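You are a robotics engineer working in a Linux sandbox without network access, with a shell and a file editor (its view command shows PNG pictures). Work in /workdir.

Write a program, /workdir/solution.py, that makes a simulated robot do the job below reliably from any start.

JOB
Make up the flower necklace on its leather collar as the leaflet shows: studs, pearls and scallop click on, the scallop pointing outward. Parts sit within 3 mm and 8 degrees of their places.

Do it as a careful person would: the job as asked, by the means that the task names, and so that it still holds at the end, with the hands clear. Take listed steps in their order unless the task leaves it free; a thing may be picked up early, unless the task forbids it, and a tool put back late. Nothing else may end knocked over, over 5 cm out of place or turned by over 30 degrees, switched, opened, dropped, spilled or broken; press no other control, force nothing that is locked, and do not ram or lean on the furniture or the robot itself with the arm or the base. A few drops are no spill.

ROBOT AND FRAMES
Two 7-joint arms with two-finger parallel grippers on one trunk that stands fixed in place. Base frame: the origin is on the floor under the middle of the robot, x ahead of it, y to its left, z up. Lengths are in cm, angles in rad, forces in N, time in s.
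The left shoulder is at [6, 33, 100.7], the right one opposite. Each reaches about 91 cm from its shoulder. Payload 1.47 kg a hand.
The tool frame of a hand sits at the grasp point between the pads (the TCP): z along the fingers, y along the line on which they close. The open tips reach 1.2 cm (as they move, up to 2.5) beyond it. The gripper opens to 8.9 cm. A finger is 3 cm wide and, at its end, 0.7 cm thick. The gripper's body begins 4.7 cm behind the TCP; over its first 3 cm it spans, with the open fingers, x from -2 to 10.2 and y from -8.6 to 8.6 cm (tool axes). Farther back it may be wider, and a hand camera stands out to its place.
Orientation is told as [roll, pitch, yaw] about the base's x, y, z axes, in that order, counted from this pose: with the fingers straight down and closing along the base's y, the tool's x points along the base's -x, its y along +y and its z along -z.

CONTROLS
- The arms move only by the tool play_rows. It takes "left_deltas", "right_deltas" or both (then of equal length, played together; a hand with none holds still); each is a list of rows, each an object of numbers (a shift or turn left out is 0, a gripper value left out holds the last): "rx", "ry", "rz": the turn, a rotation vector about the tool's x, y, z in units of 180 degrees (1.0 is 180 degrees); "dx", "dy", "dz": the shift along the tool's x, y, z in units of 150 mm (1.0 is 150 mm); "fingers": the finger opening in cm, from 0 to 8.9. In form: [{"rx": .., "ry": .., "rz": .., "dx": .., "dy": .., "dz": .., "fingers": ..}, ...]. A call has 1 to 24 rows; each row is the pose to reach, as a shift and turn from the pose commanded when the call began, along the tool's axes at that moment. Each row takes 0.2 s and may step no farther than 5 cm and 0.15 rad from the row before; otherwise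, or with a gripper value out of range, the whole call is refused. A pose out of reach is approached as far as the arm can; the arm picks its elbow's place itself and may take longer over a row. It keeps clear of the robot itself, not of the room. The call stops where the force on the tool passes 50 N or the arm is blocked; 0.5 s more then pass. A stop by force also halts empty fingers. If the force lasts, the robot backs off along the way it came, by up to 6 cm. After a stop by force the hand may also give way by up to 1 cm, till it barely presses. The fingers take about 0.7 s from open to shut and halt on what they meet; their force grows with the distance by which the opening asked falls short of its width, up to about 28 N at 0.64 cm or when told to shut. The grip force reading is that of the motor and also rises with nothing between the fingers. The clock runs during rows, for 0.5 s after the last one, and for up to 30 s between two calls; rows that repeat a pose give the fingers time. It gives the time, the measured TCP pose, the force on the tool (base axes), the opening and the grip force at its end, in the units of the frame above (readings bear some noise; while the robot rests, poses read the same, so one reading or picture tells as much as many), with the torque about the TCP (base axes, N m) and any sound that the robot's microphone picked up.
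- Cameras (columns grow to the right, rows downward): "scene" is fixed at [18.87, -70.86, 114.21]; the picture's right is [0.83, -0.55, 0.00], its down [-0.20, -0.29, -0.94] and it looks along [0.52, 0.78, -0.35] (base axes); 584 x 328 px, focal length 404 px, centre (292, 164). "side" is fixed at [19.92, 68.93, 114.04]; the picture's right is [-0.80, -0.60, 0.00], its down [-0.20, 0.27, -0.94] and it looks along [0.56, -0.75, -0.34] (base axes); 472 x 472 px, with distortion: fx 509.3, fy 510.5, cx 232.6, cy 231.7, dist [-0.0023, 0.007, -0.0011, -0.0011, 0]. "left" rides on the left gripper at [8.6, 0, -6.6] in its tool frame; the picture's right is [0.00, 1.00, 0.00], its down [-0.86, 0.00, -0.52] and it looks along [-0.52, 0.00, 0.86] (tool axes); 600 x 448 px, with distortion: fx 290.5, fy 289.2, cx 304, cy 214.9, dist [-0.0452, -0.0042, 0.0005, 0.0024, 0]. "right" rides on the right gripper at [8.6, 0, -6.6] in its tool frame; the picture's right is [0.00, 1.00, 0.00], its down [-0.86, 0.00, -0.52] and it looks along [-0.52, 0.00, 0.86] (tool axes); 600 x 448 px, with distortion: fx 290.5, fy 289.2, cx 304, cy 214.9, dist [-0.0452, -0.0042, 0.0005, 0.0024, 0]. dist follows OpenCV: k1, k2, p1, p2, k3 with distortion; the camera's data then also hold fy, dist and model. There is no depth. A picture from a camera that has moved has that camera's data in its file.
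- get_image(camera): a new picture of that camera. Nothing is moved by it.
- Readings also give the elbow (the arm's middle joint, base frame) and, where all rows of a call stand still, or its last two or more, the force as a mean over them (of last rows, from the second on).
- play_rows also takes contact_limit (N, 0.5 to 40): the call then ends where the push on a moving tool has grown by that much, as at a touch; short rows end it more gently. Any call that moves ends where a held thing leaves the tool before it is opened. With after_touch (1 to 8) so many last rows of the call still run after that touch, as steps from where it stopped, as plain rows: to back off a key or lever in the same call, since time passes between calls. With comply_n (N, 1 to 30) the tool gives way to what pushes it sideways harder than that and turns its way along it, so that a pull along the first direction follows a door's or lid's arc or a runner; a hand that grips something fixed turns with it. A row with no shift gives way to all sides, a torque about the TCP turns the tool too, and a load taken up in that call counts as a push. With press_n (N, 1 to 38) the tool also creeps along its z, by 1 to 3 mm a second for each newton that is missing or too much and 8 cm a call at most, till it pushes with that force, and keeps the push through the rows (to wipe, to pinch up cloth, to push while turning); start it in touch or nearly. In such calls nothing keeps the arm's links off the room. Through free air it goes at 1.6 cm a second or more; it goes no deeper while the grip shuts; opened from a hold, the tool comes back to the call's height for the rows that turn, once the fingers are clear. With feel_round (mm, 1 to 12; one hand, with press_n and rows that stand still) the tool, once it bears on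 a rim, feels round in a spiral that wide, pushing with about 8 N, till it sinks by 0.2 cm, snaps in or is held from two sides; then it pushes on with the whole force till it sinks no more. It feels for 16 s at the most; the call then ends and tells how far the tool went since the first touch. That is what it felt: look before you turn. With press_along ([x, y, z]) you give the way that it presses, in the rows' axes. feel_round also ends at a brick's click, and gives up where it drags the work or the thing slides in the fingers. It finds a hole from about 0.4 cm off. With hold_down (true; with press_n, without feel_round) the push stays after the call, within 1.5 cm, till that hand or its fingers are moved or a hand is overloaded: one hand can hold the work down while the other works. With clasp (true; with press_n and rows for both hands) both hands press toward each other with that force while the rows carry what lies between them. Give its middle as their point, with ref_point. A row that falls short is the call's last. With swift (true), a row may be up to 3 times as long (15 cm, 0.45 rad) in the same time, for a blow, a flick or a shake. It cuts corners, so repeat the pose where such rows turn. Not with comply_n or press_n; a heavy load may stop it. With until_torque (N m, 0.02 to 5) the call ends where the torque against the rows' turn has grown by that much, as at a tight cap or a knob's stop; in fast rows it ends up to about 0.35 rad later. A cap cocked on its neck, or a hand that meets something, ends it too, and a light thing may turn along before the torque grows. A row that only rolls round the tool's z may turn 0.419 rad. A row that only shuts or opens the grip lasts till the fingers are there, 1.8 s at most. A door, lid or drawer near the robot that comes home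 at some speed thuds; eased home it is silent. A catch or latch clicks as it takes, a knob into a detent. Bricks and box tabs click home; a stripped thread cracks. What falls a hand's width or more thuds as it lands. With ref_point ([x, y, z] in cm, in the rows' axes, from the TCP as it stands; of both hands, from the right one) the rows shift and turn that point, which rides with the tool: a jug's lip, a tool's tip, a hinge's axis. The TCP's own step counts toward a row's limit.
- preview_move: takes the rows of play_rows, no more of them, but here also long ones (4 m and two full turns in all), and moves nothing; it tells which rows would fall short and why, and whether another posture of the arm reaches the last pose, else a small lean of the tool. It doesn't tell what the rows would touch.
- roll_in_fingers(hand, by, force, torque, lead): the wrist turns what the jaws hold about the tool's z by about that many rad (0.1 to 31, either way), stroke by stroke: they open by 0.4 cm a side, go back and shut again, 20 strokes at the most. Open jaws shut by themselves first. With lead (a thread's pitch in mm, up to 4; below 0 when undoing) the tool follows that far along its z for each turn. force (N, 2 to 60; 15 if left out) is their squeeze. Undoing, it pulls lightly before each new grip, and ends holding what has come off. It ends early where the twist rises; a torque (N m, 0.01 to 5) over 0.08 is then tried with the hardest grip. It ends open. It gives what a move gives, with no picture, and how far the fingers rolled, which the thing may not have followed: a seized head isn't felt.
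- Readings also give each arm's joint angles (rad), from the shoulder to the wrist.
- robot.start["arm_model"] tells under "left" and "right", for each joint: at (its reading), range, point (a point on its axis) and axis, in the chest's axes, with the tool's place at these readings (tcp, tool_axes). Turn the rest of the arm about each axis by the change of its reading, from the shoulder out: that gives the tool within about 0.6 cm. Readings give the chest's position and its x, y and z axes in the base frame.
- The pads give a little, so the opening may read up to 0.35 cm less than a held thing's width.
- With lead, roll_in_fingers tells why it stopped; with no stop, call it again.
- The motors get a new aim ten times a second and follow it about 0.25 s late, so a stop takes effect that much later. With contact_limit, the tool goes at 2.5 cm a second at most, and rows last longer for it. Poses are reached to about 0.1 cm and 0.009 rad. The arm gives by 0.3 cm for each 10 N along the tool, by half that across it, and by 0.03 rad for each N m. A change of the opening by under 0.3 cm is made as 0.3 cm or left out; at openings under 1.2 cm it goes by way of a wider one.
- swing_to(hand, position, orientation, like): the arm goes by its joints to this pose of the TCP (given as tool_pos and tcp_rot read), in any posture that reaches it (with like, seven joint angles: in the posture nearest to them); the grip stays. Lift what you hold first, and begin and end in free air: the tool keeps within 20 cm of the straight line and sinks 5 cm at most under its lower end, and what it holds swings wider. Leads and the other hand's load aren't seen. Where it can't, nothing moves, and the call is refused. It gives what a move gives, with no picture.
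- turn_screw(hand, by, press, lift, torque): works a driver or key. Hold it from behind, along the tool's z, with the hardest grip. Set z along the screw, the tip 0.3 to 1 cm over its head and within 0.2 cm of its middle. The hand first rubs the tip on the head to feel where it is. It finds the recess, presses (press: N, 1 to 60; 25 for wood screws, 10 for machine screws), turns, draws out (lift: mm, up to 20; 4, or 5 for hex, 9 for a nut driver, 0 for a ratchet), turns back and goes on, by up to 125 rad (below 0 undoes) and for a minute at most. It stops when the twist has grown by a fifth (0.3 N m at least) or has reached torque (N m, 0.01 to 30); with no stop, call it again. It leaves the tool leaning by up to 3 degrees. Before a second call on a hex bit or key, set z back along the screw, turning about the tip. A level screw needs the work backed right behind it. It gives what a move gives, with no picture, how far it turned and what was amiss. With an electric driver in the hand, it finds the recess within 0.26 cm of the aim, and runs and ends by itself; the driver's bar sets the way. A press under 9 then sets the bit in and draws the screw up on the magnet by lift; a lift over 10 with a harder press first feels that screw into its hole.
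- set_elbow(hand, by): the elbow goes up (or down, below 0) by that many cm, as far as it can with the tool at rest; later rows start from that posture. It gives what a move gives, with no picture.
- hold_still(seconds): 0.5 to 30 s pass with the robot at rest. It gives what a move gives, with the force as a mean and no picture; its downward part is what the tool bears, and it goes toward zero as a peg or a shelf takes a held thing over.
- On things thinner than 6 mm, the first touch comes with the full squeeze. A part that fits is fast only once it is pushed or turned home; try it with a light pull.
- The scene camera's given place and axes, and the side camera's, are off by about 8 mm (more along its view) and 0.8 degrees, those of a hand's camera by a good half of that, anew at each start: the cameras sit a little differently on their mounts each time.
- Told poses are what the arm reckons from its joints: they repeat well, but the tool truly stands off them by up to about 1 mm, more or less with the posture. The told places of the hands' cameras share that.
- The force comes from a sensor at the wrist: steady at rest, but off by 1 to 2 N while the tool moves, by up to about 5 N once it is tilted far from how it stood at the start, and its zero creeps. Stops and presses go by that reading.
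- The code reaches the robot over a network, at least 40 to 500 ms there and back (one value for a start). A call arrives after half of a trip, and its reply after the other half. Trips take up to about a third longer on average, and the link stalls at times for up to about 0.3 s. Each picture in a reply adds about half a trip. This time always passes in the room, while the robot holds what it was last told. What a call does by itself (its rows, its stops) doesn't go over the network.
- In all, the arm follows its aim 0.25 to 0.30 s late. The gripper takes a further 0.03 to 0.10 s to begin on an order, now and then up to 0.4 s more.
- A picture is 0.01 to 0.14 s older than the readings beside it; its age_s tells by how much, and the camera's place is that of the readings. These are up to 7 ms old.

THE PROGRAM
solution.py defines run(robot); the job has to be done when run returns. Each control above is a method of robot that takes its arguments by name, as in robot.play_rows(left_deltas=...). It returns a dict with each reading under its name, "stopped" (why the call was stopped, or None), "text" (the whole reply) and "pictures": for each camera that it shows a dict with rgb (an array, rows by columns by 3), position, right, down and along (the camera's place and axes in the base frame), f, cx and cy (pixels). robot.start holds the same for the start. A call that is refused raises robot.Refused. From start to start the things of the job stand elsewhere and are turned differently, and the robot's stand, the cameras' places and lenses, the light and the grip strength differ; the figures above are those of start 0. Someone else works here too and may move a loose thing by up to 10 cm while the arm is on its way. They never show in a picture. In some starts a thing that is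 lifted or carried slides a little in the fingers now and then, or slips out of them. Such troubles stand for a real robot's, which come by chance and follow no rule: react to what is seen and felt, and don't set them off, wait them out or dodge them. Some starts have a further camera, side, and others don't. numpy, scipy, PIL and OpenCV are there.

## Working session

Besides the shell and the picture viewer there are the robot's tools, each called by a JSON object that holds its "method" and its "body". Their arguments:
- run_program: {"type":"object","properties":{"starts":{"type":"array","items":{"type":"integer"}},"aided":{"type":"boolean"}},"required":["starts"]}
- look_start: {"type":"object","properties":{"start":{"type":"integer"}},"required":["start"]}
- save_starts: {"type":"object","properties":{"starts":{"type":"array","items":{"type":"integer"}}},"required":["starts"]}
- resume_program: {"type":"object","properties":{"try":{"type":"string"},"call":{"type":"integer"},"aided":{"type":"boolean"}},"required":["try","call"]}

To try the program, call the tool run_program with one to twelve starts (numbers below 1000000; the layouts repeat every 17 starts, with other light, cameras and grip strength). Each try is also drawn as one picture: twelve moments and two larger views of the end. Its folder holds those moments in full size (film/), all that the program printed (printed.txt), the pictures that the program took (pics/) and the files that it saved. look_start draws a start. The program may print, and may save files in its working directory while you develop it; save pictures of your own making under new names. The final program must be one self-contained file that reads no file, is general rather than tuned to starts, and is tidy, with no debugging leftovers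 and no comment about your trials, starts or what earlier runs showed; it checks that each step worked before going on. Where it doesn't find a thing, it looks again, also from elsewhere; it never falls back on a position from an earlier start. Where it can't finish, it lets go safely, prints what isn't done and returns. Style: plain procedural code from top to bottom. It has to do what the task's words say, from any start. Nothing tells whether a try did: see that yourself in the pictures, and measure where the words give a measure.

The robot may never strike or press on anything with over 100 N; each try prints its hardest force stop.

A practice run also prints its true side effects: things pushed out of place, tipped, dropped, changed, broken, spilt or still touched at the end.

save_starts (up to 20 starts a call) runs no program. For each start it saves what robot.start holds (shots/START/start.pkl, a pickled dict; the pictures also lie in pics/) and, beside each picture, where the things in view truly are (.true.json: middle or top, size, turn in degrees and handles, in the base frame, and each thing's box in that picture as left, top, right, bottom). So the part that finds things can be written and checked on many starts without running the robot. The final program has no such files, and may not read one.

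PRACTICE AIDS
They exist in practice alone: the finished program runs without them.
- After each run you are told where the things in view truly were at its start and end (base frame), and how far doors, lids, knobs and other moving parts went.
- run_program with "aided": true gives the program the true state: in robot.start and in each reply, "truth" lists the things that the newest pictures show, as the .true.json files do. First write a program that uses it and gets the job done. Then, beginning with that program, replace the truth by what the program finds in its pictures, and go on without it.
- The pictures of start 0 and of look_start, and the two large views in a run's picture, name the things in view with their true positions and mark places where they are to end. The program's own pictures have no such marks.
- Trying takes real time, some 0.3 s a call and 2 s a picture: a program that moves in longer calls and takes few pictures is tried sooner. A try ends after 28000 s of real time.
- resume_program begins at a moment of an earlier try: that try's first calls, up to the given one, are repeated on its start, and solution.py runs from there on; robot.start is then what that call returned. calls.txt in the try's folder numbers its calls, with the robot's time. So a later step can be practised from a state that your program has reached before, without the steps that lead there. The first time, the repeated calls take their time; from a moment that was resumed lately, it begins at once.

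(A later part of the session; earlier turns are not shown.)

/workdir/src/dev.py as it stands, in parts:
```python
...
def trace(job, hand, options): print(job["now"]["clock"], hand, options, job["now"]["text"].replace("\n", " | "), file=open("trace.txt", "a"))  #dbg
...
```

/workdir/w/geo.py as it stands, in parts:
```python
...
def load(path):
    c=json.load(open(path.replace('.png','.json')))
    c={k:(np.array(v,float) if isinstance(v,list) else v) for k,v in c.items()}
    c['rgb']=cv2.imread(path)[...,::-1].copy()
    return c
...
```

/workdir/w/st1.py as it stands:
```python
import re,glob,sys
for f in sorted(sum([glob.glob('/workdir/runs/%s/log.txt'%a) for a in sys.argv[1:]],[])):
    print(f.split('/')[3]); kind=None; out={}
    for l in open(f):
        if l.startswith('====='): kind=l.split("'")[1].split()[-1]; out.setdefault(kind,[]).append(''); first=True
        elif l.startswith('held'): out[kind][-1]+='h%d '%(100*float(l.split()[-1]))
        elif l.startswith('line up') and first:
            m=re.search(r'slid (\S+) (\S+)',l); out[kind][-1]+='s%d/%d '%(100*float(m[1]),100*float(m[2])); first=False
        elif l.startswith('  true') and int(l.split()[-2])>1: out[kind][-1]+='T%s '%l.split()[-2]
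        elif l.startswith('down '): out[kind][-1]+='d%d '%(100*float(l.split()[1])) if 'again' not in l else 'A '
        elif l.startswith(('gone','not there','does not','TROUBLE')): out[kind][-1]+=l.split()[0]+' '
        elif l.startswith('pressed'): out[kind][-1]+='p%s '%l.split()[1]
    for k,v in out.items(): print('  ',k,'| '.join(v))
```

{"method": "run_program", "body": {"starts": [13,1103,2001,2002,2003,2004,2005,2006,2008,2009,2010,2011], "aided": true}}

```text
start 13: the program ran to its end; ended at 880 s after 451 calls; force stops 1, the hardest at 50 N; side effects: none; picture: runs/017_start13/film.png
truly, at the start (base frame, cm): resin flower middle [71.0, 27.5, 75.2], turned -98.0 degrees; resin flower middle [73.1, -26.8, 75.2], turned -73.0 degrees; resin flower middle [63.2, 22.1, 75.2], turned -64.0 degrees; resin flower middle [78.8, 32.9, 75.2], turned -47.0 degrees; resin flower middle [59.1, -39.5, 75.2], turned -22.0 degrees; turquoise stud middle [64.9, 34.7, 75.5], turned -98.0 degrees; turquoise stud middle [70.2, 21.1, 75.5], turned -98.0 degrees; turquoise stud middle [59.1, -26.7, 75.5], turned -90.0 degrees; turquoise stud middle [66.1, -33.1, 75.5], turned -90.0 degrees; turquoise stud middle [73.1, -33.2, 75.5], turned -90.0 degrees; pearl middle [64.1, 28.4, 75.4], turned -98.0 degrees; pearl middle [71.9, 33.8, 75.4], turned -98.0 degrees; pearl middle [77.1, 20.2, 75.4], turned -98.0 degrees; pearl middle [59.1, -33.1, 75.4], turned -90.0 degrees; pearl middle [66.1, -26.7, 75.4], turned -90.0 degrees; pearl middle [73.1, -39.6, 75.4], turned -90.0 degrees
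truly, at the end (base frame, cm): resin flower middle [67.4, -2.9, 76.0], turned -31.0 degrees; resin flower middle [69.1, -8.0, 76.0], turned -31.0 degrees; resin flower middle [69.3, 1.9, 76.0], turned -91.0 degrees; resin flower middle [73.7, 4.6, 76.0], turned -147.0 degrees; resin flower middle [73.4, -10.7, 76.0], turned 89.0 degrees; turquoise stud middle [69.3, 1.9, 77.2], turned -122.0 degrees; turquoise stud middle [73.7, 4.5, 77.2], turned -115.0 degrees; turquoise stud middle [67.4, -3.0, 77.2], turned -71.0 degrees; turquoise stud middle [69.1, -7.9, 77.2], turned -69.0 degrees; turquoise stud middle [73.4, -10.7, 77.2], turned -74.0 degrees; pearl middle [70.0, 5.5, 76.3], turned -32.0 degrees; pearl middle [77.0, 3.7, 76.3], turned -174.0 degrees; pearl middle [65.0, 0.7, 76.3], turned -142.0 degrees; pearl middle [76.7, -10.0, 76.3], turned -31.0 degrees; pearl middle [64.9, -6.5, 76.3], turned -51.0 degrees; pearl middle [69.7, -11.5, 76.3], turned -143.0 degrees
The necklace is made up.

start 1103: the program ran to its end; ended at 734 s after 444 calls; force stops 0; side effects: none; picture: runs/017_start1103/film.png
truly, at the start (base frame, cm): resin flower middle [73.5, 29.1, 75.2], turned -65.0 degrees; resin flower middle [75.7, -27.2, 75.2], turned -54.0 degrees; resin flower middle [69.9, 20.3, 75.2], turned -31.0 degrees; resin flower middle [77.2, 37.8, 75.2], turned -14.0 degrees; resin flower middle [66.5, -43.8, 75.2], turned -3.0 degrees; turquoise stud middle [64.5, 31.9, 75.5], turned -65.0 degrees; turquoise stud middle [76.2, 23.3, 75.5], turned -65.0 degrees; turquoise stud middle [62.4, -31.7, 75.5], turned -71.0 degrees; turquoise stud middle [71.1, -35.5, 75.5], turned -71.0 degrees; turquoise stud middle [77.7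, -33.3, 75.5], turned -71.0 degrees; pearl middle [67.2, 26.1, 75.4], turned -65.0 degrees; pearl middle [70.8, 34.9, 75.4], turned -65.0 degrees; pearl middle [82.6, 26.2, 75.4], turned -65.0 degrees; pearl middle [64.4, -37.8, 75.4], turned -71.0 degrees; pearl middle [69.0, -29.4, 75.4], turned -71.0 degrees; pearl middle [79.8, -39.3, 75.4], turned -71.0 degrees
truly, at the end (base frame, cm): resin flower middle [67.5, -3.1, 76.0], turned -90.0 degrees; resin flower middle [69.3, -8.0, 76.0], turned -30.0 degrees; resin flower middle [69.3, 1.9, 76.0], turned -30.0 degrees; resin flower middle [73.6, 4.5, 76.0], turned -90.0 degrees; resin flower middle [73.6, -10.7, 76.0], turned -149.0 degrees; turquoise stud middle [69.3, 1.9, 77.2], turned -87.0 degrees; turquoise stud middle [73.6, 4.5, 77.2], turned -80.0 degrees; turquoise stud middle [69.3, -8.0, 77.2], turned -49.0 degrees; turquoise stud middle [73.6, -10.7, 77.2], turned -54.0 degrees; turquoise stud middle [67.5, -3.1, 77.2], turned -41.0 degrees; pearl middle [65.0, 0.5, 76.3], turned -110.0 degrees; pearl middle [69.9, 5.4, 76.3], turned -6.0 degrees; pearl middle [76.9, 3.8, 76.3], turned -119.0 degrees; pearl middle [69.9, -11.6, 76.3], turned -124.0 degrees; pearl middle [65.1, -6.7, 76.3], turned -19.0 degrees; pearl middle [76.9, -9.9, 76.3], turned -5.0 degrees
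The necklace is made up.

start 2001: the program ran to its end; ended at 838 s after 458 calls; force stops 0; side effects: none; picture: runs/017_start2001/film.png
truly, at the start (base frame, cm): resin flower middle [67.0, 25.6, 75.2], turned -99.0 degrees; resin flower middle [76.7, -29.1, 75.2], turned -76.0 degrees; resin flower middle [59.1, 20.4, 75.2], turned -65.0 degrees; resin flower middle [74.9, 30.9, 75.2], turned -48.0 degrees; resin flower middle [62.0, -41.1, 75.2], turned -25.0 degrees; turquoise stud middle [61.0, 33.0, 75.5], turned -99.0 degrees; turquoise stud middle [66.0, 19.3, 75.5], turned -99.0 degrees; turquoise stud middle [62.7, -28.3, 75.5], turned -93.0 degrees; turquoise stud middle [69.4, -35.1, 75.5], turned -93.0 degrees; turquoise stud middle [76.4, -35.5, 75.5], turned -93.0 degrees; pearl middle [60.1, 26.7, 75.4], turned -99.0 degrees; pearl middle [68.0, 31.9, 75.4], turned -99.0 degrees; pearl middle [72.9, 18.2, 75.4], turned -99.0 degrees; pearl middle [62.4, -34.7, 75.4], turned -93.0 degrees; pearl middle [69.7, -28.7, 75.4], turned -93.0 degrees; pearl middle [76.0, -41.9, 75.4], turned -93.0 degrees
truly, at the end (base frame, cm): resin flower middle [67.4, -2.9, 76.0], turned -92.0 degrees; resin flower middle [69.1, -7.9, 76.0], turned -33.0 degrees; resin flower middle [69.4, 2.1, 76.0], turned -32.0 degrees; resin flower middle [73.8, 4.5, 76.0], turned -150.0 degrees; resin flower middle [73.2, -10.7, 76.0], turned 28.0 degrees; turquoise stud middle [69.3, 2.0, 77.2], turned -152.0 degrees; turquoise stud middle [73.7, 4.6, 77.2], turned -108.0 degrees; turquoise stud middle [67.4, -2.8, 77.2], turned -75.0 degrees; turquoise stud middle [69.0, -7.8, 77.2], turned -72.0 degrees; turquoise stud middle [73.3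, -10.6, 77.2], turned -66.0 degrees; pearl middle [70.1, 5.6, 76.3], turned -33.0 degrees; pearl middle [77.0, 3.7, 76.3], turned -153.0 degrees; pearl middle [65.1, 0.8, 76.3], turned -138.0 degrees; pearl middle [64.8, -6.3, 76.3], turned -42.0 degrees; pearl middle [69.5, -11.4, 76.3], turned -167.0 degrees; pearl middle [76.6, -10.0, 76.3], turned -23.0 degrees
The necklace is made up.

start 2002: the program ran to its end; ended at 725 s after 425 calls; force stops 0; side effects: none; picture: runs/017_start2002/film.png
truly, at the start (base frame, cm): resin flower middle [71.0, 27.5, 75.2], turned -98.0 degrees; resin flower middle [73.1, -26.7, 75.2], turned -73.0 degrees; resin flower middle [63.2, 22.1, 75.2], turned -64.0 degrees; resin flower middle [78.8, 32.9, 75.2], turned -47.0 degrees; resin flower middle [59.1, -39.5, 75.2], turned -22.0 degrees; turquoise stud middle [64.9, 34.8, 75.5], turned -98.0 degrees; turquoise stud middle [70.2, 21.2, 75.5], turned -98.0 degrees; turquoise stud middle [59.1, -26.7, 75.5], turned -90.0 degrees; turquoise stud middle [66.1, -33.1, 75.5], turned -90.0 degrees; turquoise stud middle [73.1, -33.1, 75.5], turned -90.0 degrees; pearl middle [64.1, 28.4, 75.4], turned -98.0 degrees; pearl middle [71.9, 33.8, 75.4], turned -98.0 degrees; pearl middle [77.1, 20.2, 75.4], turned -98.0 degrees; pearl middle [59.1, -33.1, 75.4], turned -90.0 degrees; pearl middle [66.1, -26.7, 75.4], turned -90.0 degrees; pearl middle [73.1, -39.5, 75.4], turned -90.0 degrees
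truly, at the end (base frame, cm): resin flower middle [67.3, -2.9, 76.0], turned -150.0 degrees; resin flower middle [69.0, -7.9, 76.0], turned -31.0 degrees; resin flower middle [69.2, 2.0, 76.0], turned -91.0 degrees; resin flower middle [73.5, 4.6, 76.0], turned -150.0 degrees; resin flower middle [73.3, -10.6, 76.0], turned 90.0 degrees; turquoise stud middle [69.1, 2.0, 77.2], turned -122.0 degrees; turquoise stud middle [73.5, 4.6, 77.2], turned -117.0 degrees; turquoise stud middle [67.3, -2.9, 77.2], turned -68.0 degrees; turquoise stud middle [69.0, -7.9, 77.2], turned -68.0 degrees; turquoise stud middle [73.3, -10.6, 77.2], turned -75.0 degrees; pearl middle [69.8, 5.6, 76.3], turned -31.0 degrees; pearl middle [76.8, 3.8, 76.3], turned -160.0 degrees; pearl middle [64.9, 0.7, 76.3], turned -143.0 degrees; pearl middle [76.6, -9.9, 76.3], turned -31.0 degrees; pearl middle [64.8, -6.4, 76.3], turned -54.0 degrees; pearl middle [69.6, -11.4, 76.3], turned -142.0 degrees
The necklace is made up.

start 2003: the program ran to its end; ended at 720 s after 419 calls; force stops 0; side effects: none; picture: runs/017_start2003/film.png
truly, at the start (base frame, cm): resin flower middle [67.5, 26.7, 75.2], turned -100.0 degrees; resin flower middle [76.7, -32.8, 75.2], turned -97.0 degrees; resin flower middle [59.4, 21.7, 75.2], turned -66.0 degrees; resin flower middle [75.5, 31.8, 75.2], turned -49.0 degrees; resin flower middle [58.7, -38.7, 75.2], turned -46.0 degrees; turquoise stud middle [61.7, 34.3, 75.5], turned -100.0 degrees; turquoise stud middle [66.3, 20.4, 75.5], turned -100.0 degrees; turquoise stud middle [64.0, -27.1, 75.5], turned -114.0 degrees; turquoise stud middle [67.7, -35.8, 75.5], turned -114.0 degrees; turquoise stud middle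 [74.1, -38.7, 75.5], turned -114.0 degrees; pearl middle [60.6, 28.0, 75.4], turned -100.0 degrees; pearl middle [68.6, 33.0, 75.4], turned -100.0 degrees; pearl middle [73.2, 19.2, 75.4], turned -100.0 degrees; pearl middle [61.3, -32.9, 75.4], turned -114.0 degrees; pearl middle [70.4, -30.0, 75.4], turned -114.0 degrees; pearl middle [71.5, -44.5, 75.4], turned -114.0 degrees
truly, at the end (base frame, cm): resin flower middle [67.4, -3.1, 76.0], turned -150.0 degrees; resin flower middle [69.2, -8.0, 76.0], turned -90.0 degrees; resin flower middle [69.2, 1.9, 76.0], turned -91.0 degrees; resin flower middle [73.6, 4.6, 76.0], turned -150.0 degrees; resin flower middle [73.4, -10.7, 76.0], turned 34.0 degrees; turquoise stud middle [69.2, 1.9, 77.2], turned -128.0 degrees; turquoise stud middle [73.5, 4.5, 77.2], turned -109.0 degrees; turquoise stud middle [67.4, -3.1, 77.2], turned -98.0 degrees; turquoise stud middle [69.1, -8.0, 77.2], turned -92.0 degrees; turquoise stud middle [73.4, -10.7, 77.2], turned -94.0 degrees; pearl middle [69.9, 5.4, 76.3], turned -39.0 degrees; pearl middle [76.9, 3.7, 76.3], turned -160.0 degrees; pearl middle [65.0, 0.6, 76.3], turned -137.0 degrees; pearl middle [64.9, -6.6, 76.3], turned -62.0 degrees; pearl middle [69.7, -11.6, 76.3], turned -174.0 degrees; pearl middle [76.8, -10.0, 76.3], turned -51.0 degrees
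The necklace is made up.

start 2004: the program ran to its end; ended at 734 s after 441 calls; force stops 0; side effects: none; picture: runs/017_start2004/film.png
truly, at the start (base frame, cm): resin flower middle [73.5, 29.1, 75.2], turned -65.0 degrees; resin flower middle [75.7, -27.2, 75.2], turned -54.0 degrees; resin flower middle [69.9, 20.3, 75.2], turned -31.0 degrees; resin flower middle [77.2, 37.8, 75.2], turned -14.0 degrees; resin flower middle [66.5, -43.8, 75.2], turned -3.0 degrees; turquoise stud middle [64.5, 31.9, 75.5], turned -65.0 degrees; turquoise stud middle [76.2, 23.3, 75.5], turned -65.0 degrees; turquoise stud middle [62.4, -31.7, 75.5], turned -71.0 degrees; turquoise stud middle [71.1, -35.5, 75.5], turned -71.0 degrees; turquoise stud middle [77.7, -33.3, 75.5], turned -71.0 degrees; pearl middle [67.2, 26.1, 75.4], turned -65.0 degrees; pearl middle [70.8, 34.9, 75.4], turned -65.0 degrees; pearl middle [82.6, 26.2, 75.4], turned -65.0 degrees; pearl middle [64.4, -37.8, 75.4], turned -71.0 degrees; pearl middle [69.0, -29.4, 75.4], turned -71.0 degrees; pearl middle [79.8, -39.3, 75.4], turned -71.0 degrees
truly, at the end (base frame, cm): resin flower middle [67.4, -3.0, 76.0], turned -91.0 degrees; resin flower middle [69.1, -8.0, 76.0], turned -31.0 degrees; resin flower middle [69.2, 1.9, 76.0], turned -30.0 degrees; resin flower middle [73.5, 4.6, 76.0], turned -91.0 degrees; resin flower middle [73.4, -10.7, 76.0], turned 90.0 degrees; turquoise stud middle [69.1, 1.9, 77.2], turned -89.0 degrees; turquoise stud middle [73.5, 4.5, 77.2], turned -81.0 degrees; turquoise stud middle [69.1, -8.0, 77.2], turned -48.0 degrees; turquoise stud middle [73.4, -10.7, 77.2], turned -55.0 degrees; turquoise stud middle [67.3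, -3.0, 77.2], turned -50.0 degrees; pearl middle [64.9, 0.6, 76.3], turned -112.0 degrees; pearl middle [69.8, 5.5, 76.3], turned -6.0 degrees; pearl middle [76.8, 3.8, 76.3], turned -119.0 degrees; pearl middle [69.7, -11.5, 76.3], turned -126.0 degrees; pearl middle [64.9, -6.6, 76.3], turned -18.0 degrees; pearl middle [76.7, -9.9, 76.3], turned -5.0 degrees
The necklace is made up.

start 2005: the program ran to its end; ended at 809 s after 432 calls; force stops 0; side effects: none; picture: runs/017_start2005/film.png
truly, at the start (base frame, cm): resin flower middle [66.5, 27.4, 75.2], turned -105.0 degrees; resin flower middle [72.8, -27.4, 75.2], turned -57.0 degrees; resin flower middle [58.1, 23.0, 75.2], turned -71.0 degrees; resin flower middle [75.0, 31.7, 75.2], turned -54.0 degrees; resin flower middle [62.9, -43.5, 75.2], turned -6.0 degrees; turquoise stud middle [61.4, 35.3, 75.5], turned -105.0 degrees; turquoise stud middle [64.9, 21.2, 75.5], turned -105.0 degrees; turquoise stud middle [59.4, -31.2, 75.5], turned -74.0 degrees; turquoise stud middle [67.9, -35.5, 75.5], turned -74.0 degrees; turquoise stud middle [74.6, -33.5, 75.5], turned -74.0 degrees; pearl middle [59.8, 29.2, 75.4], turned -105.0 degrees; pearl middle [68.2, 33.5, 75.4], turned -105.0 degrees; pearl middle [71.7, 19.4, 75.4], turned -105.0 degrees; pearl middle [61.1, -37.4, 75.4], turned -74.0 degrees; pearl middle [66.1, -29.3, 75.4], turned -74.0 degrees; pearl middle [76.3, -39.7, 75.4], turned -74.0 degrees
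truly, at the end (base frame, cm): resin flower middle [67.6, -3.1, 76.0], turned -150.0 degrees; resin flower middle [69.3, -8.0, 76.0], turned -30.0 degrees; resin flower middle [69.3, 1.9, 76.0], turned -90.0 degrees; resin flower middle [73.6, 4.6, 76.0], turned -150.0 degrees; resin flower middle [73.7, -10.6, 76.0], turned 90.0 degrees; turquoise stud middle [69.3, 1.9, 77.2], turned -136.0 degrees; turquoise stud middle [73.6, 4.6, 77.2], turned -109.0 degrees; turquoise stud middle [67.5, -3.1, 77.2], turned -45.0 degrees; turquoise stud middle [69.3, -8.0, 77.2], turned -51.0 degrees; turquoise stud middle [73.6, -10.7, 77.2], turned -59.0 degrees; pearl middle [69.9, 5.4, 76.3], turned -37.0 degrees; pearl middle [76.9, 3.8, 76.3], turned -164.0 degrees; pearl middle [65.0, 0.5, 76.3], turned -142.0 degrees; pearl middle [77.0, -9.9, 76.3], turned -7.0 degrees; pearl middle [65.1, -6.7, 76.3], turned -20.0 degrees; pearl middle [69.9, -11.6, 76.3], turned -127.0 degrees
The necklace is made up.

start 2006: the program ran to its end; ended at 864 s after 469 calls; force stops 0; side effects: none; picture: runs/017_start2006/film.png
truly, at the start (base frame, cm): resin flower middle [66.4, 28.0, 75.2], turned -97.0 degrees; resin flower middle [72.3, -23.7, 75.2], turned -68.0 degrees; resin flower middle [58.6, 22.6, 75.2], turned -63.0 degrees; resin flower middle [74.1, 33.4, 75.2], turned -46.0 degrees; resin flower middle [59.5, -37.7, 75.2], turned -17.0 degrees; turquoise stud middle [60.2, 35.3, 75.5], turned -97.0 degrees; turquoise stud middle [65.5, 21.7, 75.5], turned -97.0 degrees; turquoise stud middle [58.4, -25.0, 75.5], turned -85.0 degrees; turquoise stud middle [65.9, -30.7, 75.5], turned -85.0 degrees; turquoise stud middle [72.9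, -30.1, 75.5], turned -85.0 degrees; pearl middle [59.4, 28.9, 75.4], turned -97.0 degrees; pearl middle [67.2, 34.3, 75.4], turned -97.0 degrees; pearl middle [72.5, 20.7, 75.4], turned -97.0 degrees; pearl middle [59.0, -31.3, 75.4], turned -85.0 degrees; pearl middle [65.4, -24.3, 75.4], turned -85.0 degrees; pearl middle [73.5, -36.5, 75.4], turned -85.0 degrees
truly, at the end (base frame, cm): resin flower middle [67.5, -3.2, 76.0], turned -149.0 degrees; resin flower middle [69.4, -8.1, 76.0], turned -30.0 degrees; resin flower middle [69.2, 1.8, 76.0], turned -91.0 degrees; resin flower middle [73.4, 4.5, 76.0], turned -148.0 degrees; resin flower middle [73.7, -10.7, 76.0], turned 100.0 degrees; turquoise stud middle [69.1, 1.8, 77.2], turned -128.0 degrees; turquoise stud middle [73.4, 4.6, 77.2], turned -112.0 degrees; turquoise stud middle [67.4, -3.2, 77.2], turned -68.0 degrees; turquoise stud middle [69.3, -8.1, 77.2], turned -59.0 degrees; turquoise stud middle [73.7, -10.7, 77.2], turned -69.0 degrees; pearl middle [64.9, 0.4, 76.3], turned -141.0 degrees; pearl middle [69.7, 5.4, 76.3], turned -37.0 degrees; pearl middle [76.8, 3.9, 76.3], turned -159.0 degrees; pearl middle [65.1, -6.8, 76.3], turned -44.0 degrees; pearl middle [77.0, -9.8, 76.3], turned -31.0 degrees; pearl middle [70.0, -11.6, 76.3], turned -145.0 degrees
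The necklace is made up.

start 2008: the program ran to its end; ended at 899 s after 430 calls; force stops 0; side effects: none; picture: runs/017_start2008/film.png
truly, at the start (base frame, cm): resin flower middle [68.6, 27.7, 75.2], turned -90.0 degrees; resin flower middle [76.9, -26.1, 75.2], turned -67.0 degrees; resin flower middle [61.6, 21.2, 75.2], turned -56.0 degrees; resin flower middle [75.5, 34.1, 75.2], turned -39.0 degrees; resin flower middle [64.4, -40.3, 75.2], turned -16.0 degrees; turquoise stud middle [61.5, 34.0, 75.5], turned -90.0 degrees; turquoise stud middle [68.6, 21.3, 75.5], turned -90.0 degrees; turquoise stud middle [63.0, -27.6, 75.5], turned -84.0 degrees; turquoise stud middle [70.7, -33.2, 75.5], turned -84.0 degrees; turquoise stud middle [77.6, -32.4, 75.5], turned -84.0 degrees; pearl middle [61.6, 27.6, 75.4], turned -90.0 degrees; pearl middle [68.5, 34.1, 75.4], turned -90.0 degrees; pearl middle [75.6, 21.3, 75.4], turned -90.0 degrees; pearl middle [63.7, -33.9, 75.4], turned -84.0 degrees; pearl middle [70.0, -26.8, 75.4], turned -84.0 degrees; pearl middle [78.3, -38.8, 75.4], turned -84.0 degrees
truly, at the end (base frame, cm): resin flower middle [67.4, -3.0, 76.0], turned -90.0 degrees; resin flower middle [69.2, -8.0, 76.0], turned -30.0 degrees; resin flower middle [69.2, 1.8, 76.0], turned -90.0 degrees; resin flower middle [73.6, 4.5, 76.0], turned -90.0 degrees; resin flower middle [73.6, -10.7, 76.0], turned 90.0 degrees; turquoise stud middle [69.2, 1.9, 77.2], turned -113.0 degrees; turquoise stud middle [73.5, 4.5, 77.2], turned -104.0 degrees; turquoise stud middle [69.2, -8.0, 77.2], turned -70.0 degrees; turquoise stud middle [73.6, -10.7, 77.2], turned -69.0 degrees; turquoise stud middle [67.4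, -3.1, 77.2], turned -53.0 degrees; pearl middle [65.0, 0.5, 76.3], turned -127.0 degrees; pearl middle [69.8, 5.4, 76.3], turned -31.0 degrees; pearl middle [76.8, 3.8, 76.3], turned -142.0 degrees; pearl middle [65.0, -6.7, 76.3], turned -31.0 degrees; pearl middle [76.9, -9.9, 76.3], turned -35.0 degrees; pearl middle [69.9, -11.6, 76.3], turned -134.0 degrees
The necklace is made up.

start 2009: the program ran to its end; ended at 765 s after 431 calls; force stops 0; side effects: none; picture: runs/017_start2009/film.png
truly, at the start (base frame, cm): resin flower middle [75.9, 24.4, 75.2], turned -88.0 degrees; resin flower middle [77.6, -28.3, 75.2], turned -90.0 degrees; resin flower middle [69.1, 17.8, 75.2], turned -54.0 degrees; resin flower middle [82.6, 31.1, 75.2], turned -37.0 degrees; resin flower middle [60.6, -36.6, 75.2], turned -39.0 degrees; turquoise stud middle [68.6, 30.6, 75.5], turned -88.0 degrees; turquoise stud middle [76.1, 18.1, 75.5], turned -88.0 degrees; turquoise stud middle [64.2, -24.3, 75.5], turned -107.0 degrees; turquoise stud middle [69.1, -32.5, 75.5], turned -107.0 degrees; turquoise stud middle [75.8, -34.5, 75.5], turned -107.0 degrees; pearl middle [68.9, 24.2, 75.4], turned -88.0 degrees; pearl middle [75.6, 30.8, 75.4], turned -88.0 degrees; pearl middle [83.1, 18.3, 75.4], turned -88.0 degrees; pearl middle [62.4, -30.5, 75.4], turned -107.0 degrees; pearl middle [70.9, -26.3, 75.4], turned -107.0 degrees; pearl middle [74.0, -40.6, 75.4], turned -107.0 degrees
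truly, at the end (base frame, cm): resin flower middle [67.5, -3.0, 76.0], turned -90.0 degrees; resin flower middle [69.2, -8.0, 76.0], turned -94.0 degrees; resin flower middle [69.3, 1.9, 76.0], turned -91.0 degrees; resin flower middle [73.7, 4.5, 76.0], turned -91.0 degrees; resin flower middle [73.5, -10.7, 76.0], turned 28.0 degrees; turquoise stud middle [73.6, 4.5, 77.2], turned -110.0 degrees; turquoise stud middle [69.3, 1.9, 77.2], turned -95.0 degrees; turquoise stud middle [67.4, -3.0, 77.2], turned -91.0 degrees; turquoise stud middle [69.2, -8.0, 77.2], turned -86.0 degrees; turquoise stud middle [73.5, -10.7, 77.2], turned -91.0 degrees; pearl middle [69.9, 5.4, 76.3], turned -20.0 degrees; pearl middle [76.9, 3.8, 76.3], turned -148.0 degrees; pearl middle [65.0, 0.6, 76.3], turned -103.0 degrees; pearl middle [65.0, -6.6, 76.3], turned -58.0 degrees; pearl middle [76.8, -9.9, 76.3], turned -55.0 degrees; pearl middle [69.8, -11.5, 76.3], turned -160.0 degrees
The necklace is made up.

start 2010: the program ran to its end; ended at 774 s after 452 calls; force stops 0; side effects: none; picture: runs/017_start2010/film.png
truly, at the start (base frame, cm): resin flower middle [67.7, 25.8, 75.2], turned -92.0 degrees; resin flower middle [73.5, -25.3, 75.2], turned -80.0 degrees; resin flower middle [60.5, 19.7, 75.2], turned -58.0 degrees; resin flower middle [75.0, 31.9, 75.2], turned -41.0 degrees; resin flower middle [58.1, -36.4, 75.2], turned -29.0 degrees; turquoise stud middle [61.0, 32.5, 75.5], turned -92.0 degrees; turquoise stud middle [67.5, 19.4, 75.5], turned -92.0 degrees; turquoise stud middle [59.6, -23.7, 75.5], turned -97.0 degrees; turquoise stud middle [65.8, -30.8, 75.5], turned -97.0 degrees; turquoise stud middle [72.7,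 -31.7, 75.5], turned -97.0 degrees; pearl middle [60.8, 26.1, 75.4], turned -92.0 degrees; pearl middle [68.0, 32.2, 75.4], turned -92.0 degrees; pearl middle [74.5, 19.1, 75.4], turned -92.0 degrees; pearl middle [58.8, -30.0, 75.4], turned -97.0 degrees; pearl middle [66.5, -24.5, 75.4], turned -97.0 degrees; pearl middle [72.0, -38.0, 75.4], turned -97.0 degrees
truly, at the end (base frame, cm): resin flower middle [67.4, -2.9, 76.0], turned -91.0 degrees; resin flower middle [69.1, -7.9, 76.0], turned -91.0 degrees; resin flower middle [69.3, 1.9, 76.0], turned -91.0 degrees; resin flower middle [73.6, 4.6, 76.0], turned -91.0 degrees; resin flower middle [73.2, -10.7, 76.0], turned 31.0 degrees; turquoise stud middle [69.2, 2.0, 77.2], turned -117.0 degrees; turquoise stud middle [73.6, 4.6, 77.2], turned -98.0 degrees; turquoise stud middle [67.3, -2.9, 77.2], turned -78.0 degrees; turquoise stud middle [69.0, -7.9, 77.2], turned -87.0 degrees; turquoise stud middle [73.3, -10.6, 77.2], turned -93.0 degrees; pearl middle [69.9, 5.5, 76.3], turned -25.0 degrees; pearl middle [76.9, 3.7, 76.3], turned -140.0 degrees; pearl middle [65.0, 0.7, 76.3], turned -124.0 degrees; pearl middle [64.8, -6.5, 76.3], turned -57.0 degrees; pearl middle [76.6, -10.0, 76.3], turned -44.0 degrees; pearl middle [69.6, -11.5, 76.3], turned -150.0 degrees
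The necklace is made up.

start 2011: the program ran to its end; ended at 749 s after 424 calls; force stops 0; side effects: none; picture: runs/017_start2011/film.png
truly, at the start (base frame, cm): resin flower middle [75.9, 26.6, 75.2], turned -92.0 degrees; resin flower middle [73.2, -25.1, 75.2], turned -62.0 degrees; resin flower middle [68.7, 20.4, 75.2], turned -58.0 degrees; resin flower middle [83.1, 32.8, 75.2], turned -41.0 degrees; resin flower middle [61.9, -40.3, 75.2], turned -11.0 degrees; turquoise stud middle [69.1, 33.2, 75.5], turned -92.0 degrees; turquoise stud middle [75.7, 20.2, 75.5], turned -92.0 degrees; turquoise stud middle [59.5, -27.7, 75.5], turned -79.0 degrees; turquoise stud middle [67.5, -32.7, 75.5], turned -79.0 degrees; turquoise stud middle [74.4, -31.4, 75.5], turned -79.0 degrees; pearl middle [68.9, 26.8, 75.4], turned -92.0 degrees; pearl middle [76.1, 33.0, 75.4], turned -92.0 degrees; pearl middle [82.7, 20.0, 75.4], turned -92.0 degrees; pearl middle [60.7, -34.0, 75.4], turned -79.0 degrees; pearl middle [66.3, -26.4, 75.4], turned -79.0 degrees; pearl middle [75.6, -37.6, 75.4], turned -79.0 degrees
truly, at the end (base frame, cm): resin flower middle [67.5, -3.1, 76.0], turned -90.0 degrees; resin flower middle [69.3, -8.0, 76.0], turned -31.0 degrees; resin flower middle [69.3, 1.9, 76.0], turned -91.0 degrees; resin flower middle [73.6, 4.5, 76.0], turned -91.0 degrees; resin flower middle [73.6, -10.7, 76.0], turned 90.0 degrees; turquoise stud middle [73.6, 4.5, 77.2], turned -115.0 degrees; turquoise stud middle [69.2, 1.9, 77.2], turned -106.0 degrees; turquoise stud middle [67.4, -3.1, 77.2], turned -64.0 degrees; turquoise stud middle [69.2, -8.0, 77.2], turned -57.0 degrees; turquoise stud middle [73.6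, -10.7, 77.2], turned -64.0 degrees; pearl middle [69.9, 5.4, 76.3], turned -24.0 degrees; pearl middle [76.9, 3.8, 76.3], turned -152.0 degrees; pearl middle [65.0, 0.5, 76.3], turned -138.0 degrees; pearl middle [65.0, -6.7, 76.3], turned -19.0 degrees; pearl middle [76.9, -9.9, 76.3], turned -26.0 degrees; pearl middle [69.9, -11.6, 76.3], turned -131.0 degrees
The necklace is made up.
```

```bash
cd /workdir/w && cat > yaw1.py <<'E'
import sys,glob,pickle,numpy as np,re
for run in sorted(sum([glob.glob('/workdir/runs/'+a) for a in sys.argv[1:]],[])):
    last={}; out=[]
    # activity by picture
    act={};cur=None
    for l in open(run+'/log.txt'):
        if l.startswith('====='): cur=re.sub(r"[()' ]",'',l[6:]).split(',')[:3]
        m=re.match(r'line up (\d+)',l)
        if m: act[int(m[1])]=cur
    for f in sorted(glob.glob(run+'/s*.pkl')):
        s=pickle.load(open(f,'rb'))
        for t in s['truth'] or []:
            if 'flower' in t['name'] and abs(t['centre'][2]-76.0)<.15 and abs(t['centre'][1]+3)<9:
                k=int(round((t['centre'][1]+3)/3.9)); k=[-2,-1,0,1,2][np.argmin(abs(np.array([-10.7,-8,-3,1.9,4.6])-t['centre'][1]))]
                y=(t['yaw']-30+30)%60-30
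                if k in last and abs(y-last[k][0])>=2:
                    a=max([n for n in act if n<=s['n']]); out.append('f%d %d->%d pic %d-%d (%s %d)'%(k,last[k][0],y,last[k][1],s['n'],'/'.join(act[a]),a))
                last[k]=(y,s['n'])
    print(run.split('/')[-1],[int(last[k][0]) for k in sorted(last)],out)
E
python3 yaw1.py '016*' '017*'; python3 st1.py '017*' | grep -E "start|TROUBLE|gone|not|T[0-9]|p0" | cut -c1-330; grep -h -E "SHORT|SWUNG|REFUSED" ../runs/017*/log.txt | cut -c1-150 | head -20
```

```text
016_start1100 [0, -1, 0, 0, 0] ['f1 -9->0 pic 33-36 (whiteflower/-2.49/4.955 35)']
016_start1101 [0, -1, 0, 0, 0] []
016_start1102 [0, 0, 1, 0, 1] []
016_start1103 [0, 1, 0, 0, -1] []
016_start1104 [-1, 0, 0, -1, -1] []
016_start1105 [0, 0, 0, -1, 0] []
016_start1106 [-1, -1, 0, -1, 0] []
016_start1107 [0, 0, 0, 0, 0] []
016_start13 [-1, -2, 0, -1, -1] ['f-1 -8->-10 pic 41-42 (whiteflower/-2.49/-4.955 37)', 'f-1 -10->-1 pic 42-45 (whiteflower/-2.49/-4.955 44)']
016_start88 [0, 0, 1, 0, 0] []
017_start1103 [1, 0, 0, 0, 0] []
017_start13 [-1, -1, -1, -1, 3] []
017_start2001 [-2, -3, -2, -2, 0] []
017_start2002 [0, -1, 0, -1, 0] []
017_start2003 [4, 0, 0, -1, 0] ['f-2 0->4 pic 99-100 (pearl/5.19/-6.88 99)']
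017_start2004 [0, -1, -1, 0, -1] ['f-2 11->0 pic 47-49 (yellowflower/1.87/-7.66 48)']
017_start2005 [0, 0, 0, 0, 0] []
017_start2006 [10, 0, 1, -1, 2] ['f2 9->1 pic 28-30 (yellowflower/1.87/7.66 29)', 'f-2 1->10 pic 99-100 (pearl/-6.745/-3.6 98)']
017_start2008 [0, 0, 0, 0, 0] []
017_start2009 [-2, -4, 0, -1, -1] []
017_start2010 [1, -1, -1, -1, -1] ['f2 0->-4 pic 26-27 (yellowflower/1.87/7.66 22)', 'f2 -4->0 pic 27-27 (yellowflower/1.87/7.66 22)', 'f2 0->-4 pic 27-28 (yellowflower/1.87/7.66 22)', 'f2 -4->0 pic 28-28 (yellowflower/1.87/7.66 22)', 'f2 0->-4 pic 28-29 (yellowflower/1.87/7.66 22)', 'f2 -4->0 pic 29-29 (yellowflower/1.87/7.66 22)', 'f2 0->-3 pic 29-30 (yellowflower/1.87/7.66 22)', 'f2 -3->0 pic 30-30 (yellowflower/1.87/7.66 22)', 'f-2 -1->1 pic 109-110 (pearl/5.19/-6.88 109)']
017_start2011 [0, -1, 0, -1, -1] []
017_start1103
   flower h91 s4/78 d7 | h89 s1/94 d6 | h87 s6/56 d6 | h92 s1/90 d7 | | not | h85 s3/72 d4 
   stud h70 s3/83 d23 p1 | h55 s3/72 d21 p0 p1 | h57 s4/82 d21 p1 | h56 s3/76 d18 p1 | h76 s3/89 d20 p1 
   pearl h84 s3/84 d19 p1 | h66 T2 s4/71 T2 d26 p1 | h62 s8/60 d16 p1 | h67 s1/78 d18 p1 | h76 s3/69 d21 p1 | h84 s1/70 d21 p1 
   scallop h89 s1/84 d26 p0 p1 does 
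017_start13
   flower h96 s8/88 d2 | h99 s0/95 d2 | gone | not | h95 s1/85 d1 | h93 s0/91 d6 | | not | h85 s2/60 d11 
   pearl h92 T4 s10/89 T4 d22 p1 | h92 s2/75 d23 p1 | h83 T4 s4/80 d13 p1 | h86 s1/78 d17 p1 | h88 s0/90 d26 p1 | h91 T2 s3/73 d18 p1 
   scallop h76 s0/78 d23 p0 p1 does 
017_start2001
   flower T3 h97 T3 s2/91 d3 | | not | h99 s0/94 d-1 | h97 s0/74 d4 | h99 s1/89 d10 | h89 TROUBLE | h88 s3/72 d9 
   stud h83 s0/86 d20 p1 | h87 s1/86 d25 p1 | h100 s1/100 d16 p0 p1 | gone | not | h95 s2/95 d16 p1 | h72 s1/91 d21 p1 
017_start2002
   flower h92 s2/89 d3 | h91 s1/92 d5 | h91 s4/67 d10 | T2 h90 T2 s0/93 d5 | h89 s2/81 d7 
017_start2003
017_start2004
   flower h92 s4/83 d4 | h98 s0/88 d11 | h90 s4/70 d8 | h91 s1/93 d9 | h93 T2 s2/73 d12 | h83 s1/77 d8 
   pearl h92 s2/95 d28 p1 | h82 s3/80 d19 p1 | h81 s1/81 d17 p1 | h86 s0/86 d23 p1 | h85 T2 s1/93 d27 p1 | h86 s1/82 d26 p1 
   scallop h83 s2/95 d28 p0 p1 does 
017_start2005
   flower h94 s2/85 d4 | h100 s0/95 d3 | h94 s1/91 d0 | h99 s0/93 d0 | | not | h100 s2/76 d1 
017_start2006
   flower h95 T2 s4/89 T2 d7 | h88 s2/86 d0 | | h91 s2/99 d4 | h93 s2/76 d-1 | h92 s1/94 d6 | h95 s1/82 d-2 
   scallop h42 | h86 s1/91 d11 p0 p1 does 
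017_start2008
   scallop h91 s1/87 d25 p0 p1 does 
017_start2009
   flower h87 s5/81 d2 | gone | not | h92 s1/85 d2 | h89 s3/78 d-6 | h96 T2 s11/85 d19 | h91 s2/82 d7 
   scallop h91 s1/86 d20 p0 p1 does does 
017_start2010
   flower h97 s2/82 d6 | h96 TROUBLE does | h96 s0/98 d6 | h89 s2/72 d11 | h98 s1/96 d10 | | not | h96 s0/81 d4 
017_start2011
   flower h95 s2/78 d4 | h93 s0/92 d7 | h93 s2/78 d-3 | h98 T2 s1/93 d11 | h92 s1/78 d10 
SWUNG right [ 59.01 -44.04  95.94] [-0.007, 0.115, -0.22, 1.984, 0.089, 0.855, -0.278]
SWUNG left [59.01 44.07 96.01] [-0.124, 0.112, -0.099, 1.984, 0.072, 0.855, -0.262]
SHORT True [-0.19  0.04  0.11] [ 60.22 -42.6   85.1 ]
SHORT True [-0.11  0.1  -0.24] [ 73.26 -10.83  80.72]
SHORT True [ 0.09 -0.08  0.19] [ 55.98 -31.67  84.96]
SHORT True [ 0.23 -0.1  -0.13] [ 59. -44.  96.]
SHORT True [ 0.2  -0.02  0.11] [ 59. -44.  96.]
SHORT True [ 0.14 -0.06  0.17] [59. 44. 96.]
SHORT True [ 0.05 -0.06 -0.2 ] [69.86  5.27 81.48]
SHORT False [ -9.03 -24.06  -0.04] [ 73.26 -10.85  80.63]
SHORT True [-0.02 -0.02  0.21] [ 59. -44.  96.]
SHORT True [-0.16  0.03 -0.13] [59. 44. 96.]
SHORT True [ 0.01 -0.01  0.22] [58.5  34.72 85.05]
SHORT True [ 0.09 -0.04  0.24] [57.72 29.2  85.16]
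SHORT True [ 0.17  0.11 -0.11] [59. 44. 96.]
SWUNG left [59.01 44.05 96.03] [-0.073, 0.11, -0.152, 1.99, 0.082, 0.85, -0.269]
SHORT True [-0.19 -0.06 -0.12] [67.01 -2.82 87.53]
SHORT True [ 0.09  0.17 -0.28] [59. 44. 96.]
SHORT True [0.2  0.02 0.03] [ 73.59 -38.57  84.94]
SHORT True [0.17 0.16 0.04] [63.4  -2.96 81.41]
```

```bash
cd /workdir/w && python3 - <<'E'
import re,pickle
for run,a,b in (('017_start2006',98,101),('017_start2003',99,101)):
    on=False
    for l in open('/workdir/runs/%s/trace.txt'%run):
        if l.startswith('pic'):
            n=int(l.split()[1]); on=a<=n<b
            if a<=n<=b:
                s=pickle.load(open('/workdir/runs/%s/s%03d.pkl'%(run,n),'rb')); print('pic',n,[(t['centre'],t['yaw'],t.get('tilt')) for t in s['truth'] if t['centre'][1]<-7 and t['centre'][1]>-13 and 'flower' in t['name']])
        elif on:
            h=l.split()[1]; g=lambda k: re.search(h+'_'+k+r': (\[[^\]]*\]|\S+)',l)[1]
            print('  ',l.split()[0],h,re.search(r'\{.*?\}',l)[0],g('tool_pos'),g('tcp_rot'),g('wrist_force'),g('grip_width'),'snap' if 'snap' in l else '', 'STOP' if 'stopped' in l else '')
E
grep -n "line up 98" -B12 -A12 ../runs/017_start2006/log.txt | cut -c1-140
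```

```text
pic 98 [([69.2, -8.1, 76.0], -30.0, 0), ([73.5, -10.8, 76.0], 91.0, 0)]
   687.1 right {'contact_limit': 3.0} [64.78, -7.11, 78.7] [0.003, 0.287, -2.22] [-0.1, 0.0, 0.8] 1.36  STOP
   688.7 right {} [64.79, -7.11, 78.7] [0.004, 0.286, -2.211] [-0.2, -0.2, 0.5] 2.04  
   690.3 right {} [64.83, -7.11, 81.6] [0.004, 0.286, -2.211] [0.0, -0.4, 0.2] 2.04  
pic 99 [([69.2, -8.1, 76.0], -30.0, 0), ([73.5, -10.8, 76.0], 91.0, 0)]
   693.2 right {} [65.36, -6.68, 81.64] [-0.007, 0.017, -2.724] [0.0, -0.2, 0.3] 0.0  
   696.2 right {'contact_limit': 2.5} [65.39, -6.67, 79.47] [-0.007, 0.017, -2.722] [-0.2, 0.2, 0.8] 0.0  STOP
   699.9 right {'contact_limit': 26.0} [65.34, -6.7, 79.36] [0.003, 0.03, -2.728] [-0.8, -0.6, 2.3] 0.0 snap STOP
   701.4 right {} [65.35, -6.54, 81.82] [0.003, 0.023, -2.728] [0.0, 0.2, 0.2] 0.0  
   705.5 right {} [67.07, -36.58, 84.99] [0.002, 0.283, -3.138] [-0.4, 0.0, 0.2] 8.87  
pic 100 [([69.3, -8.1, 76.0], -30.0, 0), ([73.6, -10.7, 76.0], 100.0, 0)]
   708.4 right {} [73.22, -36.53, 80.05] [-0.002, 0.29, 3.138] [-0.2, -0.2, 0.4] 2.35  
pic 101 [([69.3, -8.1, 76.0], -30.0, 0), ([73.6, -10.7, 76.0], 100.0, 0)]
pic 99 [([69.2, -8.0, 76.0], -90.0, 0), ([73.5, -10.7, 76.0], 30.0, 0)]
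   653.6 right {'contact_limit': 3.0} [76.58, -10.15, 78.6] [0.002, 0.284, -2.093] [-0.6, -0.1, 0.3] 1.29  STOP
   655.0 right {} [76.58, -10.15, 78.6] [0.002, 0.284, -2.093] [-0.6, -0.1, 0.0] 2.0  
   656.5 right {} [76.55, -10.11, 81.32] [0.002, 0.284, -2.093] [-0.4, 0.2, -0.2] 2.0  
pic 100 [([69.1, -8.0, 76.0], -91.0, 0), ([73.3, -10.7, 76.0], 34.0, 0)]
   659.5 right {} [76.58, -10.05, 81.6] [-0.002, 0.22, -2.827] [-0.3, 0.1, -0.3] 0.0  
   662.2 right {'contact_limit': 2.5} [76.6, -10.05, 79.49] [-0.002, 0.22, -2.827] [-0.6, -0.2, 0.2] 0.0  STOP
   666.4 right {'contact_limit': 26.0} [76.55, -10.04, 79.34] [-0.003, 0.234, -2.828] [-0.9, 0.0, 2.4] 0.0 snap STOP
   667.9 right {} [76.65, -9.99, 81.73] [0.002, 0.225, -2.826] [-0.3, 0.0, -0.2] 0.0  
   671.6 right {} [61.99, -40.39, 83.88] [0.002, 0.499, 2.73] [-0.4, -0.2, -0.2] 8.88  
pic 101 [([69.2, -8.0, 76.0], -91.0, 0), ([73.4, -10.7, 76.0], 34.0, 0)]
288-===== ('pearl', (-6.745, -3.6, 0.0, 0.0), 0.55) 0 657.0
289-plan pearl 3.08 [0.   0.93 0.29]
290-plan pearl 3.08 [0.   0.93 0.29]
291-plan pearl 3.08 [-0.    0.93  0.29]
292-at [ 58.92 -31.4   75.    -0.  ] 1.0 -0.7
293-plan pearl 3.08 [-0.    0.93  0.29]
294-touch True -0.07 [-0.5  0.   0.5]
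295-grip 1.36 27.7 [-0.2 -0.1  0.3] 0.02
296-  true 97 [-0.37 -0.08  2.28] 0 -85.0
297-held [-0.6  -0.01  2.78 -0.  ] [-0.   -0.03 -0.   -0.  ] 0.86
298-  true 98 [-0.4  -0.09  2.32] 1 -32.0
299-collar 113 [71.6  -3.23 75.7 ] 0.010
300:line up 98 [ 0.07 -0.01 -0.91] slid 0.01 0.91 yaw -0.14
301-down 0.17 1 [-0.1  0.   0.8]
302-collar 125 [71.57 -3.24 75.71] 0.010
303-sits pearl [ 0.01 -0.04  0.05] 0.0
304-press 0.42 0.02 touch -0.02 [-0.2  0.2  0.8]
305-pressed 1 26.0 [-0.97 -0.22  2.3 ] [-0.06 -0.01 -0.11]
306-===== ('pearl', (-1.87, -8.54, 0.0, 0.0), 0.55) 0 701.4
307-plan pearl 2.9 [-0.   -1.04  0.29]
308-plan pearl 2.9 [-0.   -1.04  0.29]
309-plan pearl 2.9 [-0.   -1.04  0.29]
310-at [ 73.42 -36.55  74.93  -0.  ] 1.0 -0.78
311-plan pearl 2.9 [-0.   -1.04  0.29]
312-touch True 0.01 [-0.4  0.1  0.7]
```

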